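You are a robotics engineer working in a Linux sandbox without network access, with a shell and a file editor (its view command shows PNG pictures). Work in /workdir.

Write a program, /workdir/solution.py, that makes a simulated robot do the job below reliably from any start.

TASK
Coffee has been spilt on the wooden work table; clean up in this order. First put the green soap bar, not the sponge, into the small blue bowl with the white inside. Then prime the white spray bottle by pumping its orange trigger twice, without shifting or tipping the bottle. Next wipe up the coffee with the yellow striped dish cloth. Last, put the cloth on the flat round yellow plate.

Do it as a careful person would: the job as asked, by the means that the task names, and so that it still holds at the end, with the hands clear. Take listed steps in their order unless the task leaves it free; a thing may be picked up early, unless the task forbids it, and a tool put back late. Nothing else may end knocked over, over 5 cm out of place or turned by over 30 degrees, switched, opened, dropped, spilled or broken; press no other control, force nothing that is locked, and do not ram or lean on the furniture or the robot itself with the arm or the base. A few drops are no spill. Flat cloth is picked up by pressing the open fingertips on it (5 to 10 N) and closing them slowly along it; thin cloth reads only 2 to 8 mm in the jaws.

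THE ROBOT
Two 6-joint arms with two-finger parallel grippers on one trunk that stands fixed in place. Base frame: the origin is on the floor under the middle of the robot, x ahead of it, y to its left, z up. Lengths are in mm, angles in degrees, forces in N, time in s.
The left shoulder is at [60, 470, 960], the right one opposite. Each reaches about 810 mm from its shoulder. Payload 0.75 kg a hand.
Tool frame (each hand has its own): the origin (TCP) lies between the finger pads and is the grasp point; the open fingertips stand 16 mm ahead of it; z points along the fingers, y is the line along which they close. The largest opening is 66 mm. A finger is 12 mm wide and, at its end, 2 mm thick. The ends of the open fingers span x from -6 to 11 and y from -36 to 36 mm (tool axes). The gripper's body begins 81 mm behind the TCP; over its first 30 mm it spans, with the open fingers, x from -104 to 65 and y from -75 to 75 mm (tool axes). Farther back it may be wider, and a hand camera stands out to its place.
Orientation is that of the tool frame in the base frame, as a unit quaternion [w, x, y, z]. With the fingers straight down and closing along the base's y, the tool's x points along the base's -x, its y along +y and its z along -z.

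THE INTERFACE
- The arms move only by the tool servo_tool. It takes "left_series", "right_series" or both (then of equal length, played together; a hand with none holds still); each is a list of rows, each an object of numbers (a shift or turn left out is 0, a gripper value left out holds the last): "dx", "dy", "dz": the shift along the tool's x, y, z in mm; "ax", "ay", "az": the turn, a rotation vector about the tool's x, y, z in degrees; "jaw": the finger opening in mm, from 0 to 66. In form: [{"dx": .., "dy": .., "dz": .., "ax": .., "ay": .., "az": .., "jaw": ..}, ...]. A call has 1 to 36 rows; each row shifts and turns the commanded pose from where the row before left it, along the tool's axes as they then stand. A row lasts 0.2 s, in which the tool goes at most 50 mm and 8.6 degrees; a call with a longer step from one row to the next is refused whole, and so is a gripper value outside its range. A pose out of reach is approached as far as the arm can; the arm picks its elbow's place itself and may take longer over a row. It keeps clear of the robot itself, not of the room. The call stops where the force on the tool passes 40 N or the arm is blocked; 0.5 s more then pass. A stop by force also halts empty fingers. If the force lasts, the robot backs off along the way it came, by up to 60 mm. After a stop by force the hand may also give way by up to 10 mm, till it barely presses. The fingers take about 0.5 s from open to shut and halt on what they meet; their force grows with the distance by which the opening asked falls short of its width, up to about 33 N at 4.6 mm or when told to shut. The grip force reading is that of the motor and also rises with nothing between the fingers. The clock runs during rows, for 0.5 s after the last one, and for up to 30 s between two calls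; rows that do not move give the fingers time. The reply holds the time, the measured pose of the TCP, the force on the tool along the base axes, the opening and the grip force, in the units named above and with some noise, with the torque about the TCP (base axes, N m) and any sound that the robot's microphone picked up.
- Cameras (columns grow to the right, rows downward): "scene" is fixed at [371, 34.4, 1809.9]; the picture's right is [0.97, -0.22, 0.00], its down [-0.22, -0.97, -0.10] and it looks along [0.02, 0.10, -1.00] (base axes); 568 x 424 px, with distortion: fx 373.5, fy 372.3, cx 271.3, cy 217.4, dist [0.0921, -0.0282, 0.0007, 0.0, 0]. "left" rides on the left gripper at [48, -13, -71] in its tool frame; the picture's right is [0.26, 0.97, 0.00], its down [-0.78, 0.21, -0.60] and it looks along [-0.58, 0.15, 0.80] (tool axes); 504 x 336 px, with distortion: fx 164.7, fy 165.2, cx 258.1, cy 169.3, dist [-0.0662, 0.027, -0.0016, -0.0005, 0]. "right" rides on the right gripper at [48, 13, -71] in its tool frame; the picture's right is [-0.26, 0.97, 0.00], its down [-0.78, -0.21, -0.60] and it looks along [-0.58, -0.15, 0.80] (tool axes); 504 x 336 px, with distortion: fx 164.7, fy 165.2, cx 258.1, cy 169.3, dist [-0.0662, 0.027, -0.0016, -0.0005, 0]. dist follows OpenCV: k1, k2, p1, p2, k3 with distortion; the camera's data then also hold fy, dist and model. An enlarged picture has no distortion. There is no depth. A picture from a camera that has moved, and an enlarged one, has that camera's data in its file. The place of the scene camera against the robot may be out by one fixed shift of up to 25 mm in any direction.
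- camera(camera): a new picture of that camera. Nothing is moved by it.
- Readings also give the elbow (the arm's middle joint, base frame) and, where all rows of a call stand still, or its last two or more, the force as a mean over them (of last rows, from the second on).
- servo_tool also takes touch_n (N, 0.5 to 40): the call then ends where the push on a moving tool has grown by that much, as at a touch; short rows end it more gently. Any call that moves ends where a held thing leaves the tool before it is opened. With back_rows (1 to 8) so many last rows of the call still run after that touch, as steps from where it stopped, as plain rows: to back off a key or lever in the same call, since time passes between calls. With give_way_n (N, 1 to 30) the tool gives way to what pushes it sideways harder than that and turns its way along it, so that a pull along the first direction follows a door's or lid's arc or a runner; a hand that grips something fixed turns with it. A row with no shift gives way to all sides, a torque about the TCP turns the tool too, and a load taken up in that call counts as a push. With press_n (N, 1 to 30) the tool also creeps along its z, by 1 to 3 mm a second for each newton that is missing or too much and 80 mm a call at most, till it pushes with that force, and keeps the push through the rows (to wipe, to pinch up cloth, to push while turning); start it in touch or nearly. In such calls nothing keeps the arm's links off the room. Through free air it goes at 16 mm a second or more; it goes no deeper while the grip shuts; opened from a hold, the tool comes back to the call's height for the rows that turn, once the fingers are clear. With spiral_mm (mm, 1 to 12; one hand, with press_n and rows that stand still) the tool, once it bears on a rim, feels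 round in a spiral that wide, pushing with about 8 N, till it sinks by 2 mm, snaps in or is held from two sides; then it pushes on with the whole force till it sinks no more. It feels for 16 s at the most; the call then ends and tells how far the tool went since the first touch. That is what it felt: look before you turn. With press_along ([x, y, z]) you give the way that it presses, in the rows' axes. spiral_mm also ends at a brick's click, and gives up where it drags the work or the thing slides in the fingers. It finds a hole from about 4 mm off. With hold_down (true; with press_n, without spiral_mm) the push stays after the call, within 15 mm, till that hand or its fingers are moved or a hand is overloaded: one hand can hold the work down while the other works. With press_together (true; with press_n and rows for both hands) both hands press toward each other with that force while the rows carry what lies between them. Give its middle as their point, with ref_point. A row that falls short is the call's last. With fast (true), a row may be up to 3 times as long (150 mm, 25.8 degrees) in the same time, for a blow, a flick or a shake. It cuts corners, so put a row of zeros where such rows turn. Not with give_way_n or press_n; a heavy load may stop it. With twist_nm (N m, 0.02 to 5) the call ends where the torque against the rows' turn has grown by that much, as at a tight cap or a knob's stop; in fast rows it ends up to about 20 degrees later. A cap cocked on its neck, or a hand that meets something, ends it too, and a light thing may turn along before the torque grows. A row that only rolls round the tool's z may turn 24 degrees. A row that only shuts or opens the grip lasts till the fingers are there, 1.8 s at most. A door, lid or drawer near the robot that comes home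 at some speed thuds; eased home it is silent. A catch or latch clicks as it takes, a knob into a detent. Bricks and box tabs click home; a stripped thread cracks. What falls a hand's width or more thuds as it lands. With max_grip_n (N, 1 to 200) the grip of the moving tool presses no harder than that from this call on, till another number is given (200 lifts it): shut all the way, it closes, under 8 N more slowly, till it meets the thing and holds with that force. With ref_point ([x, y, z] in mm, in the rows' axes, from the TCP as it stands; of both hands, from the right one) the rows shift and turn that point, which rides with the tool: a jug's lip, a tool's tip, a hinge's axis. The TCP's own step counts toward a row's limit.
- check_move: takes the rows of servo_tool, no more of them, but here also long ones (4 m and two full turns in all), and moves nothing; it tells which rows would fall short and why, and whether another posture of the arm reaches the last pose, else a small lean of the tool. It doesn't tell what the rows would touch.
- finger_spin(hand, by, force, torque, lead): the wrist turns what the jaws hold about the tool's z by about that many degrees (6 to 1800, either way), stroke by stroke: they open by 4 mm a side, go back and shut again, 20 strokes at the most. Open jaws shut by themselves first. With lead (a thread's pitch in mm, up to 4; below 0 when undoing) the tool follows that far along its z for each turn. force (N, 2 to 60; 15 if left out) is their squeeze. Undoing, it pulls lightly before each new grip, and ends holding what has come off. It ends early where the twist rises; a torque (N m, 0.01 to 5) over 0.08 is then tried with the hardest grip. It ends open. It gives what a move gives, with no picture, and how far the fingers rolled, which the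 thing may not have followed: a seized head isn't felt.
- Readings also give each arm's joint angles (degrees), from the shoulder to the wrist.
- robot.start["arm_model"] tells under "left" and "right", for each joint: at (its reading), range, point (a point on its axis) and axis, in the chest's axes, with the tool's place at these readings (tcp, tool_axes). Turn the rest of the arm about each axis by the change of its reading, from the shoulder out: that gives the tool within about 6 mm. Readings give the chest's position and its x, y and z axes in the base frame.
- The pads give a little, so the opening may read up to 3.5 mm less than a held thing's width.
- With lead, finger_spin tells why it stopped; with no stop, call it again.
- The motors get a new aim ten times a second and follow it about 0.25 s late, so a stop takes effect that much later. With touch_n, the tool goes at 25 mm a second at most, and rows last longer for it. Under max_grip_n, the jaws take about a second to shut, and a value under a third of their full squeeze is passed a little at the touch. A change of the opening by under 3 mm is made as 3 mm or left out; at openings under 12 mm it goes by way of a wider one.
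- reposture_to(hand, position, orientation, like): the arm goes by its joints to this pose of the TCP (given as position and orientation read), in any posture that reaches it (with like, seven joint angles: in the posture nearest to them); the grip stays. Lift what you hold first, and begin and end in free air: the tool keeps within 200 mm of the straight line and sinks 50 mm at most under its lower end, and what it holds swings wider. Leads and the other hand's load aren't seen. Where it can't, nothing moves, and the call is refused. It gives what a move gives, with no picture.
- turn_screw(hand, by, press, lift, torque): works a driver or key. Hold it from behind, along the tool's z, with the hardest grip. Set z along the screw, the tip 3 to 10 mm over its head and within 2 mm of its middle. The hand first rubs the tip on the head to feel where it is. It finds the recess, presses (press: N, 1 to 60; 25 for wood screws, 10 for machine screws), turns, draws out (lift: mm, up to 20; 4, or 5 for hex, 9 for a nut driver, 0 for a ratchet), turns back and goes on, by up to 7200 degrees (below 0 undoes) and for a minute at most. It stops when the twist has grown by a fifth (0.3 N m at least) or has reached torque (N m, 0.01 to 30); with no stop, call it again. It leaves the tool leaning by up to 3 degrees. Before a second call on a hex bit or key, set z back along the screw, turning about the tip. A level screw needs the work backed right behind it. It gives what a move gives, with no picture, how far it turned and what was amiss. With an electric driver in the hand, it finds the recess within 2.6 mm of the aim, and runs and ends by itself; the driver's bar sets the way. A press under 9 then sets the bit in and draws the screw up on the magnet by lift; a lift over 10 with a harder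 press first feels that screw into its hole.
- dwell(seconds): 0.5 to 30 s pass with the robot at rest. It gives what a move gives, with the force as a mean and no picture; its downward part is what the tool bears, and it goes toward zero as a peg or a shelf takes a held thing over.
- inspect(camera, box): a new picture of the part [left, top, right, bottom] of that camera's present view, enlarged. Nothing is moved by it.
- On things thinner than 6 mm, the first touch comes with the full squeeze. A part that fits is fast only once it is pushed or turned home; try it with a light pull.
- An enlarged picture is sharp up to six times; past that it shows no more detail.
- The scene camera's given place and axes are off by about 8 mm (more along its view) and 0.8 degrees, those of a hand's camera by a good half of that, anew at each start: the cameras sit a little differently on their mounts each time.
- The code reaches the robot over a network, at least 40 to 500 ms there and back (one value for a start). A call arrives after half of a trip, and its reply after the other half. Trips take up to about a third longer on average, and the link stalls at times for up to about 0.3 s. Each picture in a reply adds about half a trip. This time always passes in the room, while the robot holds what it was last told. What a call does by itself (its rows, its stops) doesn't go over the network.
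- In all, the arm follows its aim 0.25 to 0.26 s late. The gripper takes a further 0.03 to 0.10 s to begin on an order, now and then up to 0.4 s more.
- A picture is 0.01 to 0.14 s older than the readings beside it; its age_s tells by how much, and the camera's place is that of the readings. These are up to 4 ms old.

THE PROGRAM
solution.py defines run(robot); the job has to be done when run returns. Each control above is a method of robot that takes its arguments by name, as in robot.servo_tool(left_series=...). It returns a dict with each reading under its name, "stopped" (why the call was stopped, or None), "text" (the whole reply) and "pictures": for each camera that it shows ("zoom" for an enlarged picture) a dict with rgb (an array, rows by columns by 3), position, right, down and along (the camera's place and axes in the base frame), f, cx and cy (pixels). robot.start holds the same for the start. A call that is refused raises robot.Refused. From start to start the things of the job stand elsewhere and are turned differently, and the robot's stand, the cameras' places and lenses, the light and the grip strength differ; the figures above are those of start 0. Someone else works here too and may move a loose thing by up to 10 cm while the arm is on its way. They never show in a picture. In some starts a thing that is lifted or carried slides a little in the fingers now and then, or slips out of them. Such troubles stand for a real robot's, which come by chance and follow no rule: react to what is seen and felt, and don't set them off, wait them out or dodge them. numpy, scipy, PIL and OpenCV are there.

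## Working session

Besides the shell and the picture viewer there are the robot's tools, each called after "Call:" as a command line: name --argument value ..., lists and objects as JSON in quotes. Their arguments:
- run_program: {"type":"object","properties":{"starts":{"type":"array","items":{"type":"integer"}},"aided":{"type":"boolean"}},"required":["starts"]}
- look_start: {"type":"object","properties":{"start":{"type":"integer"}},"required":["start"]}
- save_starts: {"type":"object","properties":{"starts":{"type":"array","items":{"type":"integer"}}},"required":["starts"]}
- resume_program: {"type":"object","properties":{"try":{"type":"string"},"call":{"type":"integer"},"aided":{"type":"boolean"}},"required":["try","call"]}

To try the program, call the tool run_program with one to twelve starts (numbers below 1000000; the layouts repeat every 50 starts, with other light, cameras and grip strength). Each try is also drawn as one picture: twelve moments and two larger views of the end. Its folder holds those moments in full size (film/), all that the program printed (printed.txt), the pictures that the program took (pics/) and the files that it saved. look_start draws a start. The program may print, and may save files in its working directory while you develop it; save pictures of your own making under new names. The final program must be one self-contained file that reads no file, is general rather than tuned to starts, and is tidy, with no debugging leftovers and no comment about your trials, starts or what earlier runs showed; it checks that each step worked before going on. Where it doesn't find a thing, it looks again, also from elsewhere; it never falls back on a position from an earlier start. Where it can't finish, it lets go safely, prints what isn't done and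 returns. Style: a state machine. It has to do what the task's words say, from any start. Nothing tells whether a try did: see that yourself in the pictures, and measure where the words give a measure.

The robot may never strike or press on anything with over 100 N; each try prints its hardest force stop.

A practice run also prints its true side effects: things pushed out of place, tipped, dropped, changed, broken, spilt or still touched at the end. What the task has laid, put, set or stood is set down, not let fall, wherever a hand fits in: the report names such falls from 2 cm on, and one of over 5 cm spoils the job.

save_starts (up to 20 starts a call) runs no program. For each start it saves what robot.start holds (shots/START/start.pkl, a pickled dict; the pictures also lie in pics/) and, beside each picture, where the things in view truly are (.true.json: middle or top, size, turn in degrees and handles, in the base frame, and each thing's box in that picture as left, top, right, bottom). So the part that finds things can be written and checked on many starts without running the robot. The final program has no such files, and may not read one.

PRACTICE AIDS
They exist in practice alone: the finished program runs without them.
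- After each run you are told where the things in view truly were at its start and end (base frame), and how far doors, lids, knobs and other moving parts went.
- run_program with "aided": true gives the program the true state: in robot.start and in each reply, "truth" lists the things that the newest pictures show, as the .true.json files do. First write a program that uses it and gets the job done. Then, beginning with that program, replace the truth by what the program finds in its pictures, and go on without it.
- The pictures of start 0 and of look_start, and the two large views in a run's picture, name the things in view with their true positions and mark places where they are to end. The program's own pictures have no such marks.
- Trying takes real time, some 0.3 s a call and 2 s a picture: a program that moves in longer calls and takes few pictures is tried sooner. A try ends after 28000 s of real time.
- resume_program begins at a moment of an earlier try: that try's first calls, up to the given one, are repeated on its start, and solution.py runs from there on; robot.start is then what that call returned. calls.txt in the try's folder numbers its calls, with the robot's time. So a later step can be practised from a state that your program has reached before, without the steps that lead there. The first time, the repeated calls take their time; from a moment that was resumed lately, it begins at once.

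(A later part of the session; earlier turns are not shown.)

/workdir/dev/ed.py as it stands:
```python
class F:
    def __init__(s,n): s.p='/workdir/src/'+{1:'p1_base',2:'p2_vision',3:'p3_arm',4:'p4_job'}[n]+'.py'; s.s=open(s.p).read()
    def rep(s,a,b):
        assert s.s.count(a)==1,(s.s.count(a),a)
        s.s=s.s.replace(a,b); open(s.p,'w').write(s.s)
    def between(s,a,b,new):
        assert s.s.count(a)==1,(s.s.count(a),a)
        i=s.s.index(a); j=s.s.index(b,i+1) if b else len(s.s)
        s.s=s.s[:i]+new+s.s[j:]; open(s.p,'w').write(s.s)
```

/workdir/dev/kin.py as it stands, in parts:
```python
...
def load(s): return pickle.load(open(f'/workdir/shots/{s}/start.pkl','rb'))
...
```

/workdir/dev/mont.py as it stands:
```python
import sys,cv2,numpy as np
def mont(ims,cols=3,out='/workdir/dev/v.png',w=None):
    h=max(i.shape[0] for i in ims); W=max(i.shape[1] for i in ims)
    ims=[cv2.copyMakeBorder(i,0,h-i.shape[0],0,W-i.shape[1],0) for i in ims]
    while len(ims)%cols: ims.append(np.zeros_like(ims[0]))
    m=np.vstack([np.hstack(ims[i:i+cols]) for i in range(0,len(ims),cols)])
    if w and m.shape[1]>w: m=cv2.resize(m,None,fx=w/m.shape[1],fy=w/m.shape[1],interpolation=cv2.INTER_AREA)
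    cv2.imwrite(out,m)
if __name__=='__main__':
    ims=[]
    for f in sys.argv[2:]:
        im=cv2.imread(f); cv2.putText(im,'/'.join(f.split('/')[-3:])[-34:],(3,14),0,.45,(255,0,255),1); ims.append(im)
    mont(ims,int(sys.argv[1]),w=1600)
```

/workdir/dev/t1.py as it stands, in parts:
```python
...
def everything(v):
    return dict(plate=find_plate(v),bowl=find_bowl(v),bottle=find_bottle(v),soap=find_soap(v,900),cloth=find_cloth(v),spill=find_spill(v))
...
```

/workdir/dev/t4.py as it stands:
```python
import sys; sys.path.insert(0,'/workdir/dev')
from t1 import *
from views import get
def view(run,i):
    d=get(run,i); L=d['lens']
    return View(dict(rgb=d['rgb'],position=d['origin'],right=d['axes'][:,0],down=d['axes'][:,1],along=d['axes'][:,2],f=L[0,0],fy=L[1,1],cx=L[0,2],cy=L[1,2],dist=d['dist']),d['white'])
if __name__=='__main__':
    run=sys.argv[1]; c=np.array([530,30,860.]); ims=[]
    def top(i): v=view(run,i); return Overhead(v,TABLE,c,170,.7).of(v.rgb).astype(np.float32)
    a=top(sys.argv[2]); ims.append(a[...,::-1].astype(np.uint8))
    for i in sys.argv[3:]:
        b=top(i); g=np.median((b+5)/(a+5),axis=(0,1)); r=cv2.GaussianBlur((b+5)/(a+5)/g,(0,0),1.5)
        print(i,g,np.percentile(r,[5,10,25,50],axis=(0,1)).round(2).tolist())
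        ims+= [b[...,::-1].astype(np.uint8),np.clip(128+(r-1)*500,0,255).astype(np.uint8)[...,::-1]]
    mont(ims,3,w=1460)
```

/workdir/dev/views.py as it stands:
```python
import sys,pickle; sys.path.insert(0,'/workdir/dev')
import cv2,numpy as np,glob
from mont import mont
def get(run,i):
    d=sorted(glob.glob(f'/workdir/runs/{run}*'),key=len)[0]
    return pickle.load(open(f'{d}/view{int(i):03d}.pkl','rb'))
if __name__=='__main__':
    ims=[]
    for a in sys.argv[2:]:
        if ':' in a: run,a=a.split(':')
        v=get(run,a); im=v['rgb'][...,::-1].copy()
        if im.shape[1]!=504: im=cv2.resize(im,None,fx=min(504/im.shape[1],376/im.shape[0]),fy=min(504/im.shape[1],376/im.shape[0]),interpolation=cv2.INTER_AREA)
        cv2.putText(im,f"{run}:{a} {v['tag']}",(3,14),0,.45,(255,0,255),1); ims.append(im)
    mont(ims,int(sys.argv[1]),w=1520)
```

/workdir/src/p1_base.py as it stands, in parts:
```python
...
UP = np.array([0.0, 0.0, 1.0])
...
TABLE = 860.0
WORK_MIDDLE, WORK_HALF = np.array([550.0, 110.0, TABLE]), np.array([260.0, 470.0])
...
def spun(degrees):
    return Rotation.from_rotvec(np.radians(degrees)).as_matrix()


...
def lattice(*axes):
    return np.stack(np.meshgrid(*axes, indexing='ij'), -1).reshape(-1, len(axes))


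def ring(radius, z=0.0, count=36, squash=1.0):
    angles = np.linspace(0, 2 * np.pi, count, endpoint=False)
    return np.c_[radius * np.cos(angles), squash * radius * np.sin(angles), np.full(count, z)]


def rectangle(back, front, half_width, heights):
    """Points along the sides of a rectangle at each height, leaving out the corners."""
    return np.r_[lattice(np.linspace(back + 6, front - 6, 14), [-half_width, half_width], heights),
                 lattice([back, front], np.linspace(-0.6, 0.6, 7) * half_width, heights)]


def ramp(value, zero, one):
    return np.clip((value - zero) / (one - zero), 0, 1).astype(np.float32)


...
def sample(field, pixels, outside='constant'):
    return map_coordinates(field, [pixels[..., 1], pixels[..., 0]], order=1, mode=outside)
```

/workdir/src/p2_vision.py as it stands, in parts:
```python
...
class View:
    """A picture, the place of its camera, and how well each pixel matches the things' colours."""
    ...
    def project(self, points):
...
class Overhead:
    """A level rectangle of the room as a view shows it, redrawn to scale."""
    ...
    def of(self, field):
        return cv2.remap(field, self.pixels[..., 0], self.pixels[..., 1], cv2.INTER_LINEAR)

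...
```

```bash
cd /workdir && grep -v "truth" runs/022_start32/log.txt | cut -c1-220 | sed -n 111,175p; python3 dev/views.py 3 022_start32:5 21 23 24 25 22
```

```text
 117.1 #72 l put_soap/lay_down/move_by P=[472.8  55.2 996.7] e=[  0.5  -1.8 -30.9] F=[-1. -1. -9.] q=[ 42  34  55   7  74 -16] j=66.0 
 120.4 #73 l survey/park/travel/move P=[ 170.5  230.7 1013.5] e=[ 0.5 -4.3 -6.5] F=[  7. -11.   2.] q=[ 64 -18 119  -1  82   3] j=66.0 
 120.4    scene v22
 120.4    find_plate [570. 258. 879.] yaw 0 [0.8]
 120.4    find_bowl [478.  47. 921.] yaw 0 [0.56]
 120.4    find_bottle [635.  59. 860.] yaw 272 [0.81, 0.67]
 120.4    find_cloth [ 557.  -227.6  868. ] n=5612 depth=52 []
 120.4    find_soap [484.7  35.1 900. ] yaw 128 [0.6]
 125.6       bottle [640.0, 31.0, 1085.0]// -0.0 [640.0, 67.0, 995.0]/90.0/0 
 125.6 #75 l prime/roll_over/travel/move P=[ 449.    36.2 1095.1] e=[-1.6 -1.4 -7.9] F=[-7. 16. -0.] q=[ 66  28  83 -97  71  25] j=66.0 
 129.0       bottle [640.0, 31.0, 1085.0]// -0.0 [640.0, 67.0, 995.0]/90.0/0 
 129.0 #76 l prime/move P=[ 485.2   38.5 1060.4] e=[-0.4 -0.3 -2.6] F=[-3.  0.  4.] q=[  62   33   83 -103   68  -58] j=66.0 
 129.0    look v23  shift=[ -6.  -20.1  -0.9] twist=[-1.6 -0.2  3.4] P=[ 480.5   34.1 1054.2] level=0.5 mount=[ 49.8 -13.3 -74.8] 0.93 white=[243. 233. 226.]
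 129.0    fit [ 649.    55.5 1066. ] 272.0 0.6
 132.1       bottle [640.0, 31.0, 1085.0]// -0.0 [640.0, 67.0, 995.0]/90.0/0 
 132.1 #78 l prime/move P=[ 552.6   38.2 1054.4] e=[-2.   1.  -5.6] F=[-12.  16.   0.] q=[  55   40   70 -102   61  -65] j=66.0 
 133.4       bottle [640.0, 31.0, 1085.0]// -0.0 [640.0, 67.0, 995.0]/90.0/0 
 133.4 #79 l prime/trim P=[ 582.6   37.2 1058.5] e=[-0.9  0.1 -7.2] F=[-15.  18.   1.] q=[  52   43   62 -100   57  -68] j=66.0 
 134.4       bottle [640.0, 31.0, 1085.0]// -0.0 [640.0, 67.0, 995.0]/90.0/0 
 134.4 #80 l prime/trim P=[ 598.8   38.7 1061.1] e=[-1.6  0.1 -6.1] F=[-16.  18.   0.] q=[  51   45   58 -100   55  -70] j=66.0 
 134.4    look v24  shift=[ -3.4 -17.8   0.6] twist=[-1.8 -0.7  3.2] P=[ 601.4   41.  1062.6] level=0.3 mount=[ 49.8 -13.3 -74.8] 0.93 white=[226. 215. 208.]
 134.4    fit [ 643.8   58.5 1065.8] 272.0 0.68
 136.4       bottle [640.0, 31.0, 1085.0]// -0.0 [640.0, 67.0, 995.0]/90.0/0 
 136.4 #82 l prime/trim P=[ 609.4   40.7 1059.1] e=[-1.5 -1.5 -6.7] F=[-18.  19.   1.] q=[ 50  47  55 -99  55 -72] j=66.0 
 136.4    look v25  shift=[ -4.6 -19.1   0.8] twist=[-1.5 -0.4  3.4] P=[ 608.2   39.4 1059.3] level=-0.3 mount=[ 49.8 -13.3 -74.8] 0.93 white=[226. 216. 208.]
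 136.4    fit [ 641.2   57.5 1066.8] 272.0 0.72
 138.7       bottle [640.0, 31.0, 1085.0]// -0.0 [640.0, 67.0, 995.0]/90.0/0 
 138.7 #84 l prime/trim P=[ 613.3   42.1 1060.1] e=[-1.  -0.9 -7.4] F=[-12.  11.   2.] q=[  50   47   55 -100   54  -71] j=66.0 
 139.8       bottle [640.0, 31.0, 1085.0]// -0.0 [640.0, 67.0, 995.0]/90.0/0 
 139.8 #85 l prime/trim P=[ 618.    42.2 1060.7] e=[-1.8 -0.4 -7.4] F=[-16.  19.   0.] q=[ 49  48  54 -99  54 -72] j=66.0 
 140.9       bottle [640.0, 31.0, 1085.0]// -0.0 [640.0, 67.0, 995.0]/90.0/0 
 140.9 #86 l prime/trim P=[ 626.3   41.2 1061.5] e=[-1.3 -1.2 -6.6] F=[-4.  2.  3.] q=[ 49  49  51 -98  53 -73] j=66.0 
 141.9       bottle [640.0, 31.0, 1085.0]// -0.0 [640.0, 67.0, 995.0]/90.0/0 
 141.9 #87 l prime/trim P=[ 631.6   42.9 1060.6] e=[-1.5 -0.5 -6.7] F=[-16.  15.   1.] q=[ 48  50  49 -98  52 -75] j=66.0 
 143.0       bottle [640.0, 31.0, 1085.0]// -0.0 [640.0, 67.0, 995.0]/90.0/0 
 143.0 #88 l prime/trim P=[ 637.4   42.8 1059.6] e=[-0.9 -0.1 -7.9] F=[-20.  20.  -0.] q=[ 48  52  47 -97  52 -76] j=66.0 
 145.1       bottle [641.0, 39.0, 1086.0]// 20.0 [640.0, 66.0, 995.0]/92.0/1 
 145.1 #89 l prime/pump P=[ 637.4   48.8 1059.3] e=[-0.2 -3.  -7.4] F=[ 1. -2.  4.] q=[ 48  52  46 -96  54 -77] j=48.2  heard=click
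 147.3       bottle [643.0, 29.0, 1085.0]// -0.0 [642.0, 65.0, 995.0]/92.0/0 
 147.3 #90 l prime/pump P=[ 637.8   42.6 1058.4] e=[-0.6 -0.3 -9.1] F=[-13.  13.   1.] q=[ 48  52  46 -97  52 -76] j=66.0 
 149.5       bottle [644.0, 39.0, 1086.0]// 20.0 [642.0, 66.0, 996.0]/95.0/1 
 149.5 #91 l prime/pump P=[ 637.9   49.4 1057.7] e=[ 0.2 -2.4 -9. ] F=[-5.  6.  2.] q=[ 48  52  46 -96  54 -77] j=47.1  heard=click
 152.0       bottle [645.0, 28.0, 1086.0]// -0.0 [642.0, 64.0, 995.0]/95.0/1 
 152.0 #92 l prime/pump P=[ 638.3   42.7 1057.2] e=[ -0.2  -0.2 -10.3] F=[-5.  3.  2.] q=[ 48  52  46 -97  52 -76] j=66.0 
 153.0       bottle [646.0, 27.0, 1085.0]// -0.0 [643.0, 63.0, 995.0]/95.0/0 
 153.0 #93 l prime/back_out/trim P=[ 640.7   44.6 1044.9] e=[  2.2   1.7 -13.6] F=[-9. 10. -1.] q=[ 47  52  46 -91  51 -80] j=66.0 
 154.1       bottle [646.0, 27.0, 1085.0]// -0.0 [643.0, 63.0, 995.0]/95.0/0 
 154.1 #94 l prime/back_out/trim P=[ 639.7   44.9 1036.7] e=[  3.6   3.9 -18.1] F=[-9. 12. -3.] q=[ 47  52  44 -84  51 -86] j=66.0 
 155.2       bottle [646.0, 27.0, 1085.0]// -0.0 [643.0, 63.0, 995.0]/95.0/0 
 155.2 #95 l prime/back_out/trim P=[ 638.5   47.8 1030.2] e=[  4.1   0.  -24.1] F=[ 20. -21.   1.] q=[ 47  51  46 -83  50 -86] j=66.0 
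 156.3       bottle [646.0, 27.0, 1085.0]// -0.0 [643.0, 63.0, 995.0]/95.0/0 
 156.3 #96 l prime/back_out/trim P=[ 627.7   56.3 1032.1] e=[  6.    1.1 -28.2] F=[ 22. -20.  -0.] q=[ 47  47  53 -84  50 -84] j=66.0 
 158.4       bottle [646.0, 27.0, 1085.0]// -0.0 [643.0, 63.0, 995.0]/95.0/0 
 158.4 #97 l prime/back_out/move_by P=[ 580.5   50.5 1038.9] e=[  3.7  -2.8 -31.4] F=[ 17. -20.  -1.] q=[ 51  40  65 -86  54 -78] j=66.0  heard=crash, thud
 160.1       bottle [646.0, 27.0, 1085.0]// -0.0 [643.0, 63.0, 995.0]/95.0/0 
 160.1 #98 l prime/back_out/move_by P=[ 490.4   44.2 1074.4] e=[  3.6  -5.4 -25.9] F=[ 12. -18.  -2.] q=[ 60  28  78 -86  62 -75] j=66.0 
 163.5 #99 l survey/park/roll_over/travel/move P=[ 462.2   40.5 1088.2] e=[  1.2  -2.7 -11.8] F=[ 6. -8.  3.] q=[ 64  27  84 -98  68  24] j=66.0 
 167.2 #100 l survey/park/travel/move P=[ 170.   230.  1013.1] e=[-0.  -5.  -6.9] F=[  6. -13.   2.] q=[ 62 -19 119   0  82   1] j=66.0 
 167.2    scene v26
 167.2    find_plate [570. 258. 879.] yaw 0 [0.79]
 167.2    find_bowl None [0.15]
 167.2    find_bottle [638.5  55.  860. ] yaw 276 [0.8, 0.73]
 167.2    find_cloth [ 556.8 -227.8  868. ] n=5592 depth=52 []
 167.2    find_soap None []
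 167.2    scene v27
```

View /workdir/dev/v.png

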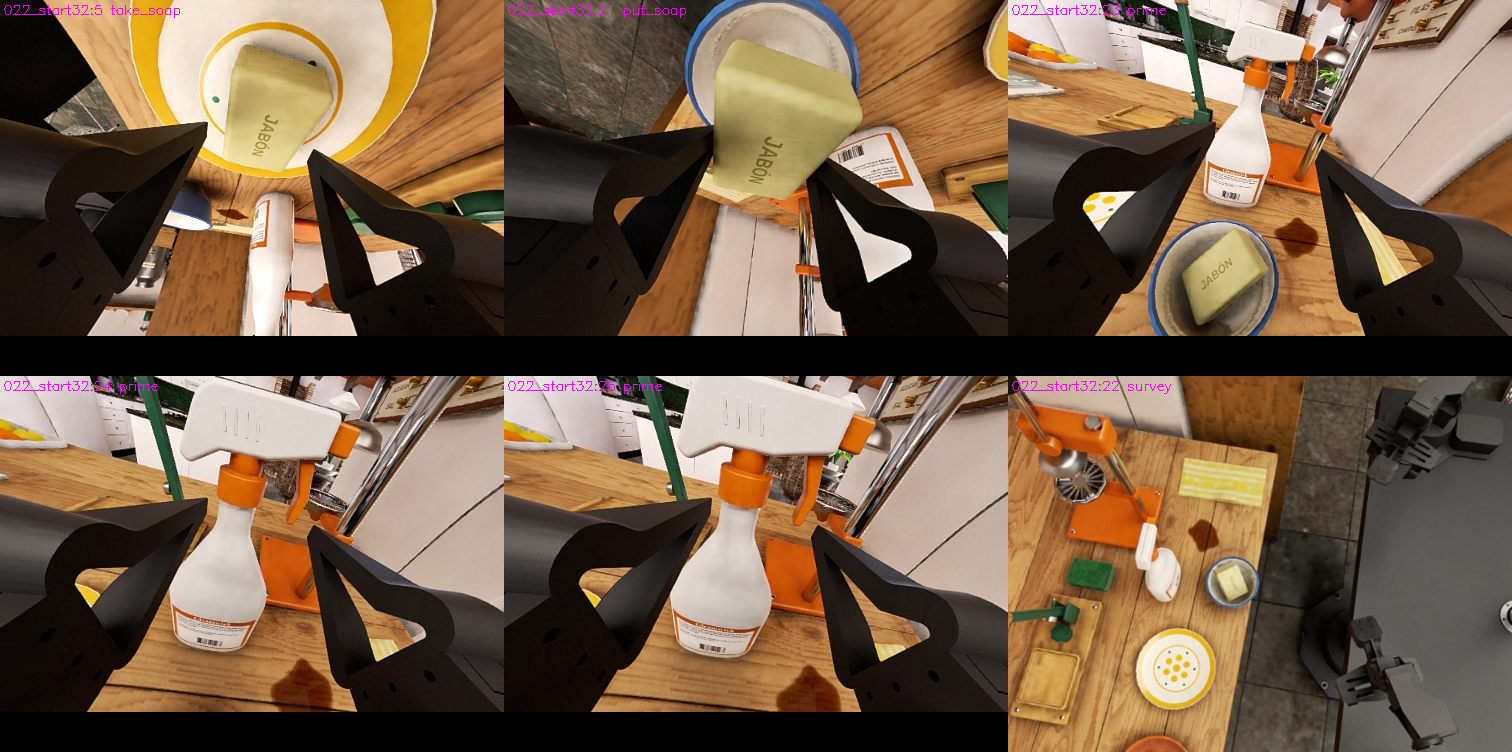

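```bash
cd /workdir && grep -v "truth" runs/022_start28/log.txt | grep "find_\|scene\|look" | cut -c1-150 | sed -n 1,45p; cat dev/t1.py | head -60; cat dev/t9.py; cat dev/mont.py
```

```text
   9.8    scene v0
   9.8    scene v1
   9.8    find_plate [467. 281. 879.] yaw 0 [0.82]
   9.8    find_bowl [381.  64. 921.] yaw 0 [0.47]
   9.8    find_bottle [525.5  75.5 860. ] yaw 274 [0.84, 0.47]
   9.8    find_cloth [ 450.2 -214.9  868. ] n=5575 depth=51 []
   9.8    find_soap [466.5 284.  900. ] yaw 88 [0.29]
   9.8    find_spill [471.5 -59.5 860. ] n=1066 depth=29 []
  15.9    look v2  shift=[ 0.4 13.6  4.8] twist=[ 0.7 -1.  -2.2] P=[ 465.9  322.7 1013.6] level=-1.6 mount=[ 43.8 -12.6 -66.6] 0.96 white=[237. 242. 2
  15.9    find_soap [468.1 281.7 900. ] yaw 89 [0.56]
  19.4    look v3  shift=[-2.  11.8  3.6] twist=[ 0.1 -0.7 -2.3] P=[468.9 292.7 971.8] level=1.0 mount=[ 43.8 -12.6 -66.6] 0.96 white=[254. 255. 254.]
  19.4    find_soap [466.3 279.5 900. ] yaw 90 [0.55]
  22.5    look v4  shift=[-1.6 13.5  2.8] twist=[ 0.1 -1.1 -2.1] P=[465.7 288.1 945.7] level=0.3 mount=[ 43.8 -12.6 -66.6] 0.96 white=[254. 255. 255.]
  22.5    find_soap [466.9 281.7 900. ] yaw 89 [0.59]
  25.5    look v5  shift=[-1.9 11.4  3.1] twist=[ 0.4 -0.3 -2.5] P=[466.4 281.2 926.1] level=-0.2 mount=[ 43.8 -12.6 -66.6] 0.96 white=[249. 255. 253.
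  25.5    find_soap [466.4 278.7 900. ] yaw 89 [0.56]
  40.8    look v6  shift=[-5.7  8.8  1.1] twist=[ 0.  -0.1 -2.1] P=[377.2  62.2 982.3] level=0.5 mount=[ 43.8 -12.6 -66.6] 0.96 white=[246. 248. 242.]
  40.8    find_bowl [380.  65. 921.] yaw 0 [0.28]
  40.8    find_soap [372.4  72.7 986.4] yaw 113 [0.44]
  66.8    scene v7
  66.8    find_plate [467. 281. 879.] yaw 0 [0.82]
  66.8    find_bowl None [0.23]
  66.8    find_bottle [525.5  75.5 860. ] yaw 274 [0.83, 0.47]
  66.8    find_cloth [ 450. -215.  868.] n=5573 depth=50 []
  66.8    find_soap [393.4  62.7 900. ] yaw 119 [0.29]
  66.8    scene v8
  66.8    find_bowl None [0.23]
  72.6    look v9  shift=[-4.3 13.4  6.3] twist=[ 0.4 -0.3 -2. ] P=[ 306.4  407.8 1093.5] level=-1.2 mount=[ 43.8 -12.6 -66.6] 0.96 white=[255. 255. 2
  77.6    find_bowl None [0.26]
  80.3    look v10  shift=[-7.   9.9  4.2] twist=[ 0.2 -0.2 -2. ] P=[ 303.2  168.9 1090.3] level=-0.0 mount=[ 43.8 -12.6 -66.6] 0.96 white=[255. 255. 
  85.1    find_bowl None [0.25]
  88.0    look v11  shift=[-12.4   6.9   6.2] twist=[-1.9 -1.   2.3] P=[ 292.4 -114.9 1100.9] level=2.9 mount=[ 51.3  15.  -74.9] 1.00 white=[228. 220
  92.9    find_bowl None [0.26]
  96.7    scene v12
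  96.7    find_plate [467. 281. 879.] yaw 0 [0.82]
  96.7    find_bowl None [0.23]
  96.7    find_bottle [525.5  75.5 860. ] yaw 274 [0.83, 0.47]
  96.7    find_cloth [ 450.1 -215.2  868. ] n=5546 depth=52 []
  96.7    find_soap [393.1  62.5 900. ] yaw 118 [0.29]
  96.7    scene v13
  96.7    find_bowl None [0.23]
 102.6    look v14  shift=[-4.4 13.6  6.1] twist=[ 0.4 -0.3 -2.1] P=[ 309.   405.8 1091. ] level=-1.1 mount=[ 43.8 -12.6 -66.6] 0.96 white=[241. 243. 
 107.6    find_bowl None [0.25]
 110.4    look v15  shift=[-6.1 10.3  4. ] twist=[ 0.1 -0.1 -2.2] P=[ 305.1  168.4 1090.9] level=0.2 mount=[ 43.8 -12.6 -66.6] 0.96 white=[244. 248. 2
 115.0    find_bowl None [0.25]
import sys,json,glob,time; sys.path.insert(0,'/workdir/dev')
exec(open('/workdir/src/p1_base.py').read()+open('/workdir/src/p2_vision.py').read())
from mont import mont
from kin import load
np.set_printoptions(precision=1, suppress=True, linewidth=170)
def pic(path):
    d=json.load(open(path[:-4]+'.json')); d['rgb']=cv2.imread(path)[...,::-1].copy(); return d
_fit=Shape.fit; SC=[]
def fit(*a):
    r=_fit(*a); SC.append(round(float(r[1]),2)); return r
Shape.fit=fit
def draw(v,things,tag=''):
    im=v.rgb[...,::-1].copy()
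    def poly(P,c): cv2.polylines(im,[(v.project(P)*8).astype(np.int32)],True,c,1,cv2.LINE_AA,3)
    for k,t in things.items():
        if t is None: continue
        if k=='plate': poly(t.place+ring(90),(255,0,255))
        if k=='bowl': poly(t.place+ring(60),(0,0,255))
        if k=='soap': poly(t.place+np.array([[40,27.5,0],[40,-27.5,0],[-40,-27.5,0],[-40,27.5,0]])@spun(t.yaw*UP).T,(255,0,0))
        if k=='bottle': poly(t.place+np.array([[58,0,262],[46,13,270],[-35,13,270],[-35,-13,270],[46,-13,270]])@spun(t.yaw*UP).T,(255,0,0)); poly(t.place+ring(52,0,squash=.55)@spun(t.yaw*UP).T,(255,0,0))
        if k in('cloth','spill'):
            for u in v.project(t.points[t.depths<3]).astype(int): cv2.circle(im,tuple(u.tolist()),0,(255,255,0))
    cv2.putText(im,tag,(3,14),0,.5,(255,0,255),2)
    return im
def everything(v):
    return dict(plate=find_plate(v),bowl=find_bowl(v),bottle=find_bottle(v),soap=find_soap(v,900),cloth=find_cloth(v),spill=find_spill(v))
if __name__=='__main__':
    ims=[]
    for s in range(40):
        v=View(load(s)['pictures']['scene']); SC.clear(); t0=time.time()
        T={t['name']:t for t in json.load(open(glob.glob(f'/workdir/shots/{s}/pics/*scene.true.json')[0]))['things']}
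        c=np.array(T['side plate']['centre']); F=everything(v)
        ref=dict(plate=c,bowl=np.array(T.get('small blue bowl',{'centre':c})['centre']),bottle=c+[70,-200,0],soap=c,cloth=c+[-10,-487,0],spill=c+[10,-330,0])
        z=PLATE.fit(v,F['plate'],((16,16,48,0),(2,2,6,1)),((2,2,8,0),(.5,.5,1,1)))[0].place[2]-PLATE_RIM if F['plate'] else 0
        print(s,SC,'z',z,*[f"{k}={'NONE' if t is None else (t.place-ref[k])[:2].round()}{round(t.yaw) if t and k in('soap','bottle') else ''}" for k,t in F.items()],'%.1fs'%(time.time()-t0))
        ims.append(draw(v,F,str(s)))
    pickle=None
    for i in range(0,40,9): mont(ims[i:i+9],3,out=f'/workdir/dev/m{i//9}.png')
import sys,re; sys.path.insert(0,'/workdir/dev')
from t4 import *
ims=[]
g=lambda f:cv2.cvtColor((np.clip(f,0,1)*255).astype(np.uint8),cv2.COLOR_GRAY2BGR)
for run,i in (('022_start32',5),('022_start32',4)):
    v=view(run,i); top=Overhead(v,900,np.array([570,258,900.]),100,.6)
    ims+=[top.of(v.rgb)[...,::-1].copy(),g(top.of(v.colours['soap'])),g(top.of(v.colours['yellow']))]
    print(v.white,top.of(v.rgb)[166,166],top.of(v.rgb)[166,200])
for run,i,c in (('022_start28',7,(380,65)),('022_start28',1,(380,65))):
    v=view(run,i); top=Overhead(v,921,np.array([*c,921.]),100,.6)
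    ims+=[top.of(v.rgb)[...,::-1].copy(),g(top.of(v.colours['blue'])),g(top.of(v.colours['white']))]
    print(v.white)
mont(ims,6,w=1600)
import sys,cv2,numpy as np
def mont(ims,cols=3,out='/workdir/dev/v.png',w=None):
    h=max(i.shape[0] for i in ims); W=max(i.shape[1] for i in ims)
    ims=[cv2.copyMakeBorder(i,0,h-i.shape[0],0,W-i.shape[1],0) for i in ims]
    while len(ims)%cols: ims.append(np.zeros_like(ims[0]))
    m=np.vstack([np.hstack(ims[i:i+cols]) for i in range(0,len(ims),cols)])
    if w and m.shape[1]>w: m=cv2.resize(m,None,fx=w/m.shape[1],fy=w/m.shape[1],interpolation=cv2.INTER_AREA)
    cv2.imwrite(out,m)
if __name__=='__main__':
    ims=[]
    for f in sys.argv[2:]:
        im=cv2.imread(f); cv2.putText(im,'/'.join(f.split('/')[-3:])[-34:],(3,14),0,.45,(255,0,255),1); ims.append(im)
    mont(ims,int(sys.argv[1]),w=1600)
```

```bash
cd /workdir && cat > dev/t11.py <<'EOF'
import sys; sys.path.insert(0,'/workdir/dev')
from t4 import *
import pickle
np.set_printoptions(precision=2, suppress=True, linewidth=200)
D=pickle.load(open('/workdir/dev/things.pkl','rb'))
def feat(c,ref):
    r,g,b=(c+8.)/(ref+8.); return np.array([np.log(r/g),np.log(g/b),np.log(g)])
def col(v,P): 
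    px=v.project(P); return np.median(np.stack([sample(v.rgb[...,k].astype(float),px) for k in range(3)],-1),0)
def wood(v):
    p=Overhead(v,TABLE,WORK_MIDDLE,WORK_HALF,4.0).of(v.rgb).reshape(-1,3).astype(float)
    rg=np.log((p[:,0]+8)/(p[:,1]+8)); gb=np.log((p[:,1]+8)/(p[:,2]+8))
    m=(p[:,0]>100)&(rg>.08)&(rg<.55)&(gb>.2)&(gb<.9)
    return np.median(p[m],0)
R={}
for s in range(40):
    v=View(load(s)['pictures']['scene']); F,T=D[s]
    F=everything(v)
    w=wood(v)
    C=dict(rim=col(v,F['bowl'].place+ring(59.4)),inside=col(v,F['bowl'].place+ring(48)),soap=col(v,F['soap'].place+rectangle(-30,30,18,[0])@spun(F['soap'].yaw*UP).T),
           yellow=col(v,F['plate'].place+ring(82.5,-1)),pwhite=col(v,F['plate'].place+ring(66,-6)),coffee=col(v,F['spill'].points[F['spill'].depths>8]),wood=w)
    print(s,v.white,w,'rim',C['rim'].round(),feat(C['rim'],v.white),feat(C['rim'],w),'soap',C['soap'].round(),feat(C['soap'],v.white),feat(C['soap'],w))
    for k,c in C.items(): R.setdefault(k,[]).append(np.r_[feat(c,v.white),feat(c,w)])
for k,r in R.items(): print(k,np.mean(r,0),np.std(r,0),np.min(r,0),np.max(r,0))
EOF
python3 dev/t11.py
```

```text
0 [239. 242. 244.] [181. 137.  85.] rim [121. 134. 163.] [-0.09 -0.18 -0.56] [-0.37 -0.63 -0.02] soap [223. 220. 176.] [ 0.02  0.22 -0.09] [-0.25 -0.23  0.45]
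1 [254. 254. 250.] [194. 143.  82.] rim [121. 135. 167.] [-0.1  -0.22 -0.61] [-0.39 -0.72 -0.06] soap [245. 238. 180.] [ 0.03  0.25 -0.06] [-0.26 -0.25  0.49]
2 [255. 254. 244.] [191. 137.  74.] rim [104. 124. 154.] [-0.17 -0.24 -0.68] [-0.49 -0.77 -0.09] soap [242. 231. 163.] [ 0.04  0.3  -0.09] [-0.27 -0.23  0.5 ]
3 [239. 232. 225.] [181. 132.  75.] rim [100. 112. 136.] [-0.13 -0.21 -0.7 ] [-0.4  -0.71 -0.16] soap [227. 215. 159.] [ 0.02  0.26 -0.07] [-0.25 -0.23  0.47]
4 [237. 233. 228.] [183. 138.  84.] rim [ 94. 115. 148.] [-0.2  -0.26 -0.68] [-0.45 -0.7  -0.17] soap [220. 212. 167.] [ 0.02  0.2  -0.09] [-0.23 -0.24  0.41]
5 [235. 230. 221.] [173. 121.  67.] rim [ 94. 108. 135.] [-0.14 -0.25 -0.72] [-0.46 -0.76 -0.11] soap [222. 210. 150.] [ 0.03  0.29 -0.09] [-0.29 -0.22  0.53]
6 [246. 233. 220.] [188. 128.  68.] rim [138. 144. 160.] [-0.1  -0.16 -0.46] [-0.41 -0.68  0.11] soap [231. 210. 147.] [ 0.04  0.29 -0.1 ] [-0.27 -0.24  0.47]
7 [236. 226. 215.] [177. 127.  72.] rim [ 96.  99. 116.] [-0.07 -0.2  -0.78] [-0.35 -0.67 -0.23] soap [219. 205. 149.] [ 0.02  0.25 -0.09] [-0.25 -0.22  0.46]
8 [250. 242. 235.] [196. 144.  83.] rim [ 94. 113. 149.] [-0.21 -0.29 -0.73] [-0.47 -0.77 -0.23] soap [233. 220. 169.] [ 0.02  0.22 -0.09] [-0.24 -0.26  0.4 ]
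9 [207. 204. 200.] [160. 117.  67.] rim [ 90.  99. 126.] [-0.1  -0.24 -0.68] [-0.39 -0.73 -0.16] soap [188. 179. 131.] [ 0.04  0.27 -0.13] [-0.25 -0.22  0.4 ]
10 [248. 238. 230.] [197. 147.  84.] rim [101. 120. 152.] [-0.21 -0.26 -0.65] [-0.45 -0.74 -0.19] soap [232. 217. 168.] [ 0.02  0.21 -0.09] [-0.22 -0.28  0.37]
11 [219. 225. 223.] [158. 120.  71.] rim [ 66.  93. 132.] [-0.29 -0.33 -0.83] [-0.57 -0.81 -0.24] soap [196. 196. 148.] [ 0.03  0.26 -0.13] [-0.26 -0.22  0.47]
12 [227.5 207.  189. ] [174. 116.  60.] rim [ 99.  94. 105.] [-0.04 -0.19 -0.75] [-0.34 -0.71 -0.2 ] soap [213. 187. 128.] [ 0.03  0.27 -0.1 ] [-0.26 -0.24  0.45]
13 [234. 228. 217.] [178. 129.  70.] rim [ 86.  96. 119.] [-0.12 -0.26 -0.82] [-0.41 -0.77 -0.28] soap [218. 205. 148.] [ 0.03  0.27 -0.1 ] [-0.25 -0.25  0.44]
14 [248. 236. 222.] [183. 127.  68.] rim [ 91.  99. 118.] [-0.13 -0.22 -0.82] [-0.43 -0.73 -0.23] soap [232. 216. 160.] [ 0.02  0.23 -0.08] [-0.28 -0.29  0.51]
15 [254. 250. 244.] [193. 145.  86.] rim [103. 126. 157.] [-0.21 -0.23 -0.66] [-0.46 -0.7  -0.13] soap [242. 232. 183.] [ 0.03  0.2  -0.07] [-0.23 -0.26  0.45]
16 [228. 227. 219.] [170. 124.  69.] rim [123. 134. 154.] [-0.08 -0.17 -0.51] [-0.38 -0.68  0.07] soap [204. 195. 133.] [ 0.04  0.33 -0.15] [-0.25 -0.18  0.43]
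17 [202. 238. 254.] [139. 119.  76.] rim [ 79. 119. 169.] [-0.22 -0.27 -0.67] [-0.52 -0.75 -0.  ] soap [189. 218. 188.] [ 0.02  0.21 -0.09] [-0.28 -0.27  0.58]
18 [255. 255. 253.] [208. 159.  91.] rim [146. 165. 192.] [-0.12 -0.15 -0.42] [-0.38 -0.66  0.04] soap [250. 241. 186.] [ 0.04  0.24 -0.05] [-0.22 -0.27  0.4 ]
19 [239. 244. 242.] [181. 141.  84.] rim [ 92. 101. 118.] [-0.07 -0.15 -0.83] [-0.32 -0.62 -0.31] soap [226. 226. 180.] [ 0.02  0.21 -0.08] [-0.23 -0.26  0.45]
20 [229. 226. 221.] [172. 125.  74.] rim [ 82.  98. 131.] [-0.17 -0.29 -0.8 ] [-0.46 -0.76 -0.23] soap [208. 199. 149.] [ 0.03  0.26 -0.12] [-0.26 -0.2   0.44]
21 [242. 239. 236.] [179. 130.  78.] rim [ 85. 105. 145.] [-0.2  -0.32 -0.78] [-0.5  -0.78 -0.2 ] soap [215. 206. 155.] [ 0.03  0.26 -0.14] [-0.26 -0.2   0.44]
22 [255. 247. 234.] [197. 142.  77.] rim [124. 137. 159.] [-0.12 -0.19 -0.56] [-0.41 -0.71 -0.03] soap [243. 228. 171.] [ 0.03  0.22 -0.08] [-0.25 -0.29  0.45]
23 [241. 230. 217.] [189. 135.  74.] rim [115. 113. 128.] [-0.03 -0.17 -0.67] [-0.31 -0.67 -0.16] soap [227. 210. 154.] [ 0.03  0.24 -0.09] [-0.25 -0.26  0.42]
24 [238. 237. 232.] [184. 138.  79.] rim [ 94. 106. 135.] [-0.12 -0.25 -0.76] [-0.39 -0.74 -0.25] soap [222. 216. 167.] [ 0.02  0.23 -0.09] [-0.25 -0.27  0.43]
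25 [231. 221. 211.] [175. 125.  69.] rim [131. 139. 159.] [-0.1  -0.17 -0.44] [-0.38 -0.67  0.1 ] soap [217. 203. 146.] [ 0.02  0.27 -0.08] [-0.25 -0.23  0.46]
26 [223. 224. 217.] [170. 128.  69.] rim [119. 138. 157.] [-0.13 -0.15 -0.46] [-0.41 -0.69  0.07] soap [206. 200. 149.] [ 0.03  0.25 -0.11] [-0.24 -0.29  0.42]
27 [235. 239. 243.] [172. 129.  81.] rim [110. 133. 171.] [-0.16 -0.22 -0.56] [-0.45 -0.67  0.03] soap [218. 217. 174.] [ 0.02  0.23 -0.1 ] [-0.27 -0.22  0.49]
28 [255. 255. 251.] [215. 152.  84.] rim [141. 143. 165.] [-0.02 -0.15 -0.55] [-0.35 -0.69 -0.06] soap [255. 245. 177.] [ 0.04  0.3  -0.04] [-0.29 -0.24  0.46]
29 [220. 215. 206.] [166. 116.  61.] rim [ 78.  87. 112.] [-0.13 -0.27 -0.85] [-0.45 -0.82 -0.26] soap [205. 195. 138.] [ 0.03  0.29 -0.1 ] [-0.29 -0.26  0.49]
30 [248. 240. 230.] [186. 131.  71.] rim [ 93. 107. 137.] [-0.16 -0.27 -0.76] [-0.46 -0.8  -0.19] soap [229. 215. 150.] [ 0.03  0.3  -0.11] [-0.27 -0.22  0.47]
31 [240. 232. 223.] [185. 134.  75.] rim [ 98. 108. 135.] [-0.12 -0.25 -0.72] [-0.4  -0.75 -0.2 ] soap [234. 220. 166.] [ 0.03  0.23 -0.05] [-0.25 -0.27  0.48]
32 [241. 234. 224.] [186. 135.  77.] rim [ 98. 107. 132.] [-0.11 -0.24 -0.75] [-0.38 -0.72 -0.22] soap [226. 214. 158.] [ 0.03  0.24 -0.09] [-0.25 -0.23  0.44]
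33 [245. 239. 229.] [185. 133.  74.] rim [102. 118. 145.] [-0.16 -0.24 -0.67] [-0.45 -0.74 -0.11] soap [231. 220. 159.] [ 0.03  0.27 -0.08] [-0.26 -0.23  0.48]
34 [231. 229. 225.] [182. 136.  78.] rim [157. 164. 181.] [-0.05 -0.11 -0.32] [-0.32 -0.61  0.18] soap [218. 211. 167.] [ 0.02  0.21 -0.08] [-0.25 -0.29  0.42]
35 [243.5 238.  226. ] [186. 135.  74.] rim [ 93. 110. 138.] [-0.18 -0.27 -0.74] [-0.46 -0.77 -0.19] soap [229. 217. 154.] [ 0.03  0.28 -0.09] [-0.25 -0.23  0.45]
36 [217. 215. 209.] [166. 122.  69.] rim [ 93. 110. 134.] [-0.16 -0.21 -0.64] [-0.44 -0.71 -0.1 ] soap [201. 193. 139.] [ 0.03  0.28 -0.11] [-0.25 -0.21  0.43]
37 [243. 225. 210.] [194. 141.  77.] rim [143. 150. 163.] [-0.12 -0.14 -0.39] [-0.35 -0.64  0.06] soap [231. 208. 157.] [ 0.02  0.2  -0.07] [-0.21 -0.29  0.37]
38 [234. 233. 228.] [178. 132.  75.] rim [113. 120. 133.] [-0.06 -0.12 -0.64] [-0.34 -0.62 -0.09] soap [214. 208. 155.] [ 0.02  0.26 -0.11] [-0.26 -0.24  0.43]
39 [242. 241. 238.] [182. 136.  82.] rim [133. 145. 177.] [-0.09 -0.2  -0.49] [-0.36 -0.66  0.06] soap [222. 217. 169.] [ 0.02  0.23 -0.1 ] [-0.25 -0.23  0.45]
rim [-0.13 -0.22 -0.65 -0.41 -0.71 -0.11] [0.06 0.05 0.13 0.06 0.05 0.13] [-0.29 -0.33 -0.85 -0.57 -0.82 -0.31] [-0.02 -0.11 -0.32 -0.31 -0.61  0.18]
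inside [ 0.02  0.04 -0.09 -0.26 -0.45  0.46] [0.01 0.01 0.02 0.02 0.02 0.04] [ 0.01  0.01 -0.16 -0.3  -0.51  0.36] [ 0.07  0.07 -0.03 -0.22 -0.41  0.6 ]
soap [ 0.03  0.25 -0.09 -0.25 -0.24  0.45] [0.01 0.03 0.02 0.02 0.03 0.04] [ 0.02  0.2  -0.15 -0.29 -0.29  0.37] [ 0.04  0.33 -0.04 -0.21 -0.18  0.58]
yellow [ 0.18  1.53 -0.27 -0.1   1.04  0.27] [0.04 0.35 0.09 0.03 0.35 0.09] [ 0.01  0.67 -0.83 -0.29  0.16 -0.25] [ 0.24  2.24 -0.18 -0.07  1.74  0.42]
pwhite [ 0.02  0.03 -0.07 -0.27 -0.46  0.47] [0.   0.01 0.14 0.02 0.02 0.14] [ 0.01 -0.01 -0.94 -0.32 -0.51 -0.36] [ 0.03  0.07 -0.   -0.22 -0.41  0.62]
coffee [ 0.96  1.21 -1.91  0.68  0.71 -1.37] [0.1  0.13 0.16 0.1  0.13 0.14] [ 0.77  0.9  -2.32  0.52  0.36 -1.72] [ 1.21  1.51 -1.64  0.9   0.99 -1.13]
wood [ 0.28  0.5  -0.54  0.    0.    0.  ] [0.02 0.03 0.04 0.   0.   0.  ] [ 0.23  0.44 -0.66  0.    0.    0.  ] [ 0.33  0.54 -0.45  0.    0.    0.  ]
```

```bash
cd /workdir && cat > dev/t12.py <<'EOF'
import sys,re,os; sys.path.insert(0,'/workdir/dev')
from t4 import *
np.set_printoptions(precision=2, suppress=True, linewidth=200)
def feat(c,ref):
    r,g,b=((c+8.)/(ref+8.)).T; return np.array([np.log(r/g),np.log(g/b),g])
for d in sorted(glob.glob('/workdir/runs/02*')):
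    run=os.path.basename(d); last=None; out=[]
    for l in open(d+'/log.txt'):
        m=re.search(r'(look|scene) v(\d+)',l)
        if m: last=(m[1],int(m[2]))
        m=re.search(r'find_soap \[\s*(\S+)\s+(\S+)\s+(\S+?)\s*\] yaw (\S+) \[(.*)\]',l)
        if m and last[0]=='look' and len(out)<5:
            p=np.array([float(x) for x in m.groups()[:3]]); v=view(run,last[1])
            P=p+lattice(np.linspace(-32,32,12),np.linspace(-20,20,8),[0])@spun(float(m[4])*UP).T
            px=v.project(P); c=np.stack([sample(v.rgb[...,k].astype(float),px) for k in range(3)],-1)
            f=feat(c,v.white); out.append(f'{np.percentile(f[0],90):.2f} {np.percentile(f[1],10):.2f}-{np.percentile(f[1],90):.2f} {np.percentile(f[2],10):.2f} s{m[5]}')
    print(run,' | '.join(out))
EOF
python3 dev/t12.py
```

```text
020_start12 0.05 0.25-0.35 0.82 s0.57 | 0.05 0.25-0.37 0.81 s0.61 | 0.05 0.24-0.41 0.77 s0.63 | 0.06 0.29-0.44 0.74 s0.59 | 0.10 0.37-0.54 0.56 s0.43
020_start15 0.03 0.18-0.25 0.94 s0.61 | 0.03 0.18-0.29 0.83 s0.6 | 0.04 0.22-0.34 0.79 s0.65 | 0.04 0.23-0.36 0.77 s0.67 | 0.06 0.32-0.45 0.63 s0.44
020_start32 0.08 0.27-0.35 0.86 s0.6 | 0.05 0.27-0.39 0.79 s0.61 | 0.10 0.30-0.44 0.78 s0.53 | 0.12 0.32-0.47 0.70 s0.46
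021_start1 0.04 0.23-0.33 0.82 s0.61 | 0.04 0.25-0.35 0.82 s0.59 | 0.05 0.27-0.40 0.74 s0.6 | 0.06 0.29-0.43 0.67 s0.59 | 0.07 0.29-0.47 0.58 s0.56
021_start15 0.03 0.18-0.26 0.93 s0.61 | 0.03 0.18-0.31 0.82 s0.61 | 0.04 0.21-0.34 0.79 s0.65 | 0.04 0.23-0.36 0.78 s0.66 | 0.06 0.31-0.46 0.62 s0.46
021_start32 0.08 0.27-0.35 0.86 s0.6 | 0.05 0.26-0.39 0.79 s0.61 | 0.10 0.29-0.43 0.79 s0.55 | 0.12 0.32-0.47 0.69 s0.45 | 0.13 0.12-0.49 0.18 s0.38
021_start9 0.04 0.22-0.31 0.87 s0.62 | 0.04 0.22-0.33 0.84 s0.61 | 0.06 0.26-0.41 0.75 s0.61 | 0.07 0.28-0.43 0.68 s0.56 | 0.04 0.22-0.34 0.81 s0.6
022_start11 0.03 0.24-0.33 0.84 s0.59 | 0.03 0.23-0.34 0.83 s0.63 | 0.04 0.26-0.37 0.77 s0.62 | 0.05 0.30-0.41 0.68 s0.6 | 0.04 0.34-0.45 0.59 s0.48
022_start17 0.03 0.22-0.28 0.88 s0.57 | 0.03 0.23-0.34 0.81 s0.58 | 0.04 0.25-0.37 0.79 s0.58 | 0.05 0.28-0.40 0.73 s0.55 | 0.05 0.29-0.46 0.55 s0.47
022_start28 0.04 0.22-0.35 0.83 s0.56 | 0.03 0.24-0.36 0.86 s0.55 | 0.04 0.27-0.41 0.82 s0.59 | 0.07 0.29-0.45 0.68 s0.56 | 0.09 0.39-0.51 0.58 s0.44
022_start32 0.08 0.27-0.37 0.83 s0.55 | 0.05 0.27-0.39 0.77 s0.59 | 0.10 0.29-0.43 0.78 s0.54 | 0.07 0.25-0.35 0.81 s0.63 | 0.05 0.26-0.37 0.80 s0.6
022_start4 0.03 0.20-0.27 0.87 s0.6 | 0.03 0.22-0.32 0.81 s0.53 | 0.04 0.24-0.35 0.79 s0.58 | 0.05 0.26-0.39 0.73 s0.58 | 0.07 0.34-0.46 0.61 s0.48
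022_start9 0.03 0.22-0.32 0.86 s0.59 | 0.04 0.22-0.33 0.84 s0.61 | 0.06 0.25-0.39 0.76 s0.61 | 0.07 0.28-0.44 0.67 s0.6 | 0.07 0.34-0.47 0.58 s0.49
```

```bash
cd /workdir && python3 - <<'EOF'
import sys; sys.path.insert(0,'dev')
from ed import F
f=F(2)
f.between("        pale = ramp(green","            'orange'","""        pale = ramp(green, 0.48, 0.62) * ramp(redder, 0.16, 0.07)
        return {
            'white': pale * ramp(yellower, 0.2, 0.08) * ramp(warmth, -0.35, -0.15),
            'soap': ramp(green, 0.35, 0.5) * ramp(yellower - 2 * redder, 0.05, 0.13) * ramp(warmth, 0.9, 0.7),
            'yellow': ramp(green, 0.35, 0.5) * ramp(yellower - 2.5 * redder, 0.2, 0.5),
            'blue': ramp(blue, 0.25, 0.4) * ramp(warmth, 0.02, -0.33),
""")
EOF
cat > dev/t9.py <<'EOF'
import sys,re; sys.path.insert(0,'/workdir/dev')
from t4 import *
ims=[]
g=lambda f:cv2.cvtColor((np.clip(f,0,1)*255).astype(np.uint8),cv2.COLOR_GRAY2BGR)
for run,i,c,z in (('022_start32',5,(570,258),900),('022_start28',1,(467,281),900),('022_start28',7,(380,65),921),('022_start28',1,(450,-215),865),('022_start32',1,(570,258),900),('022_start28',10,(380,65),921),('022_start28',6,(380,65),921),('022_start28',11,(450,-215),865)):
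    v=view(run,i); top=Overhead(v,z,np.array([*c,z]),110,1)
    ims+=[top.of(v.rgb)[...,::-1].copy(),g(top.of(v.colours['soap'])),g(top.of(v.colours['yellow'])),g(top.of(v.colours['blue']))]
mont(ims,8,w=1600)
EOF
python3 dev/t9.py
```

```text
(no output)
```

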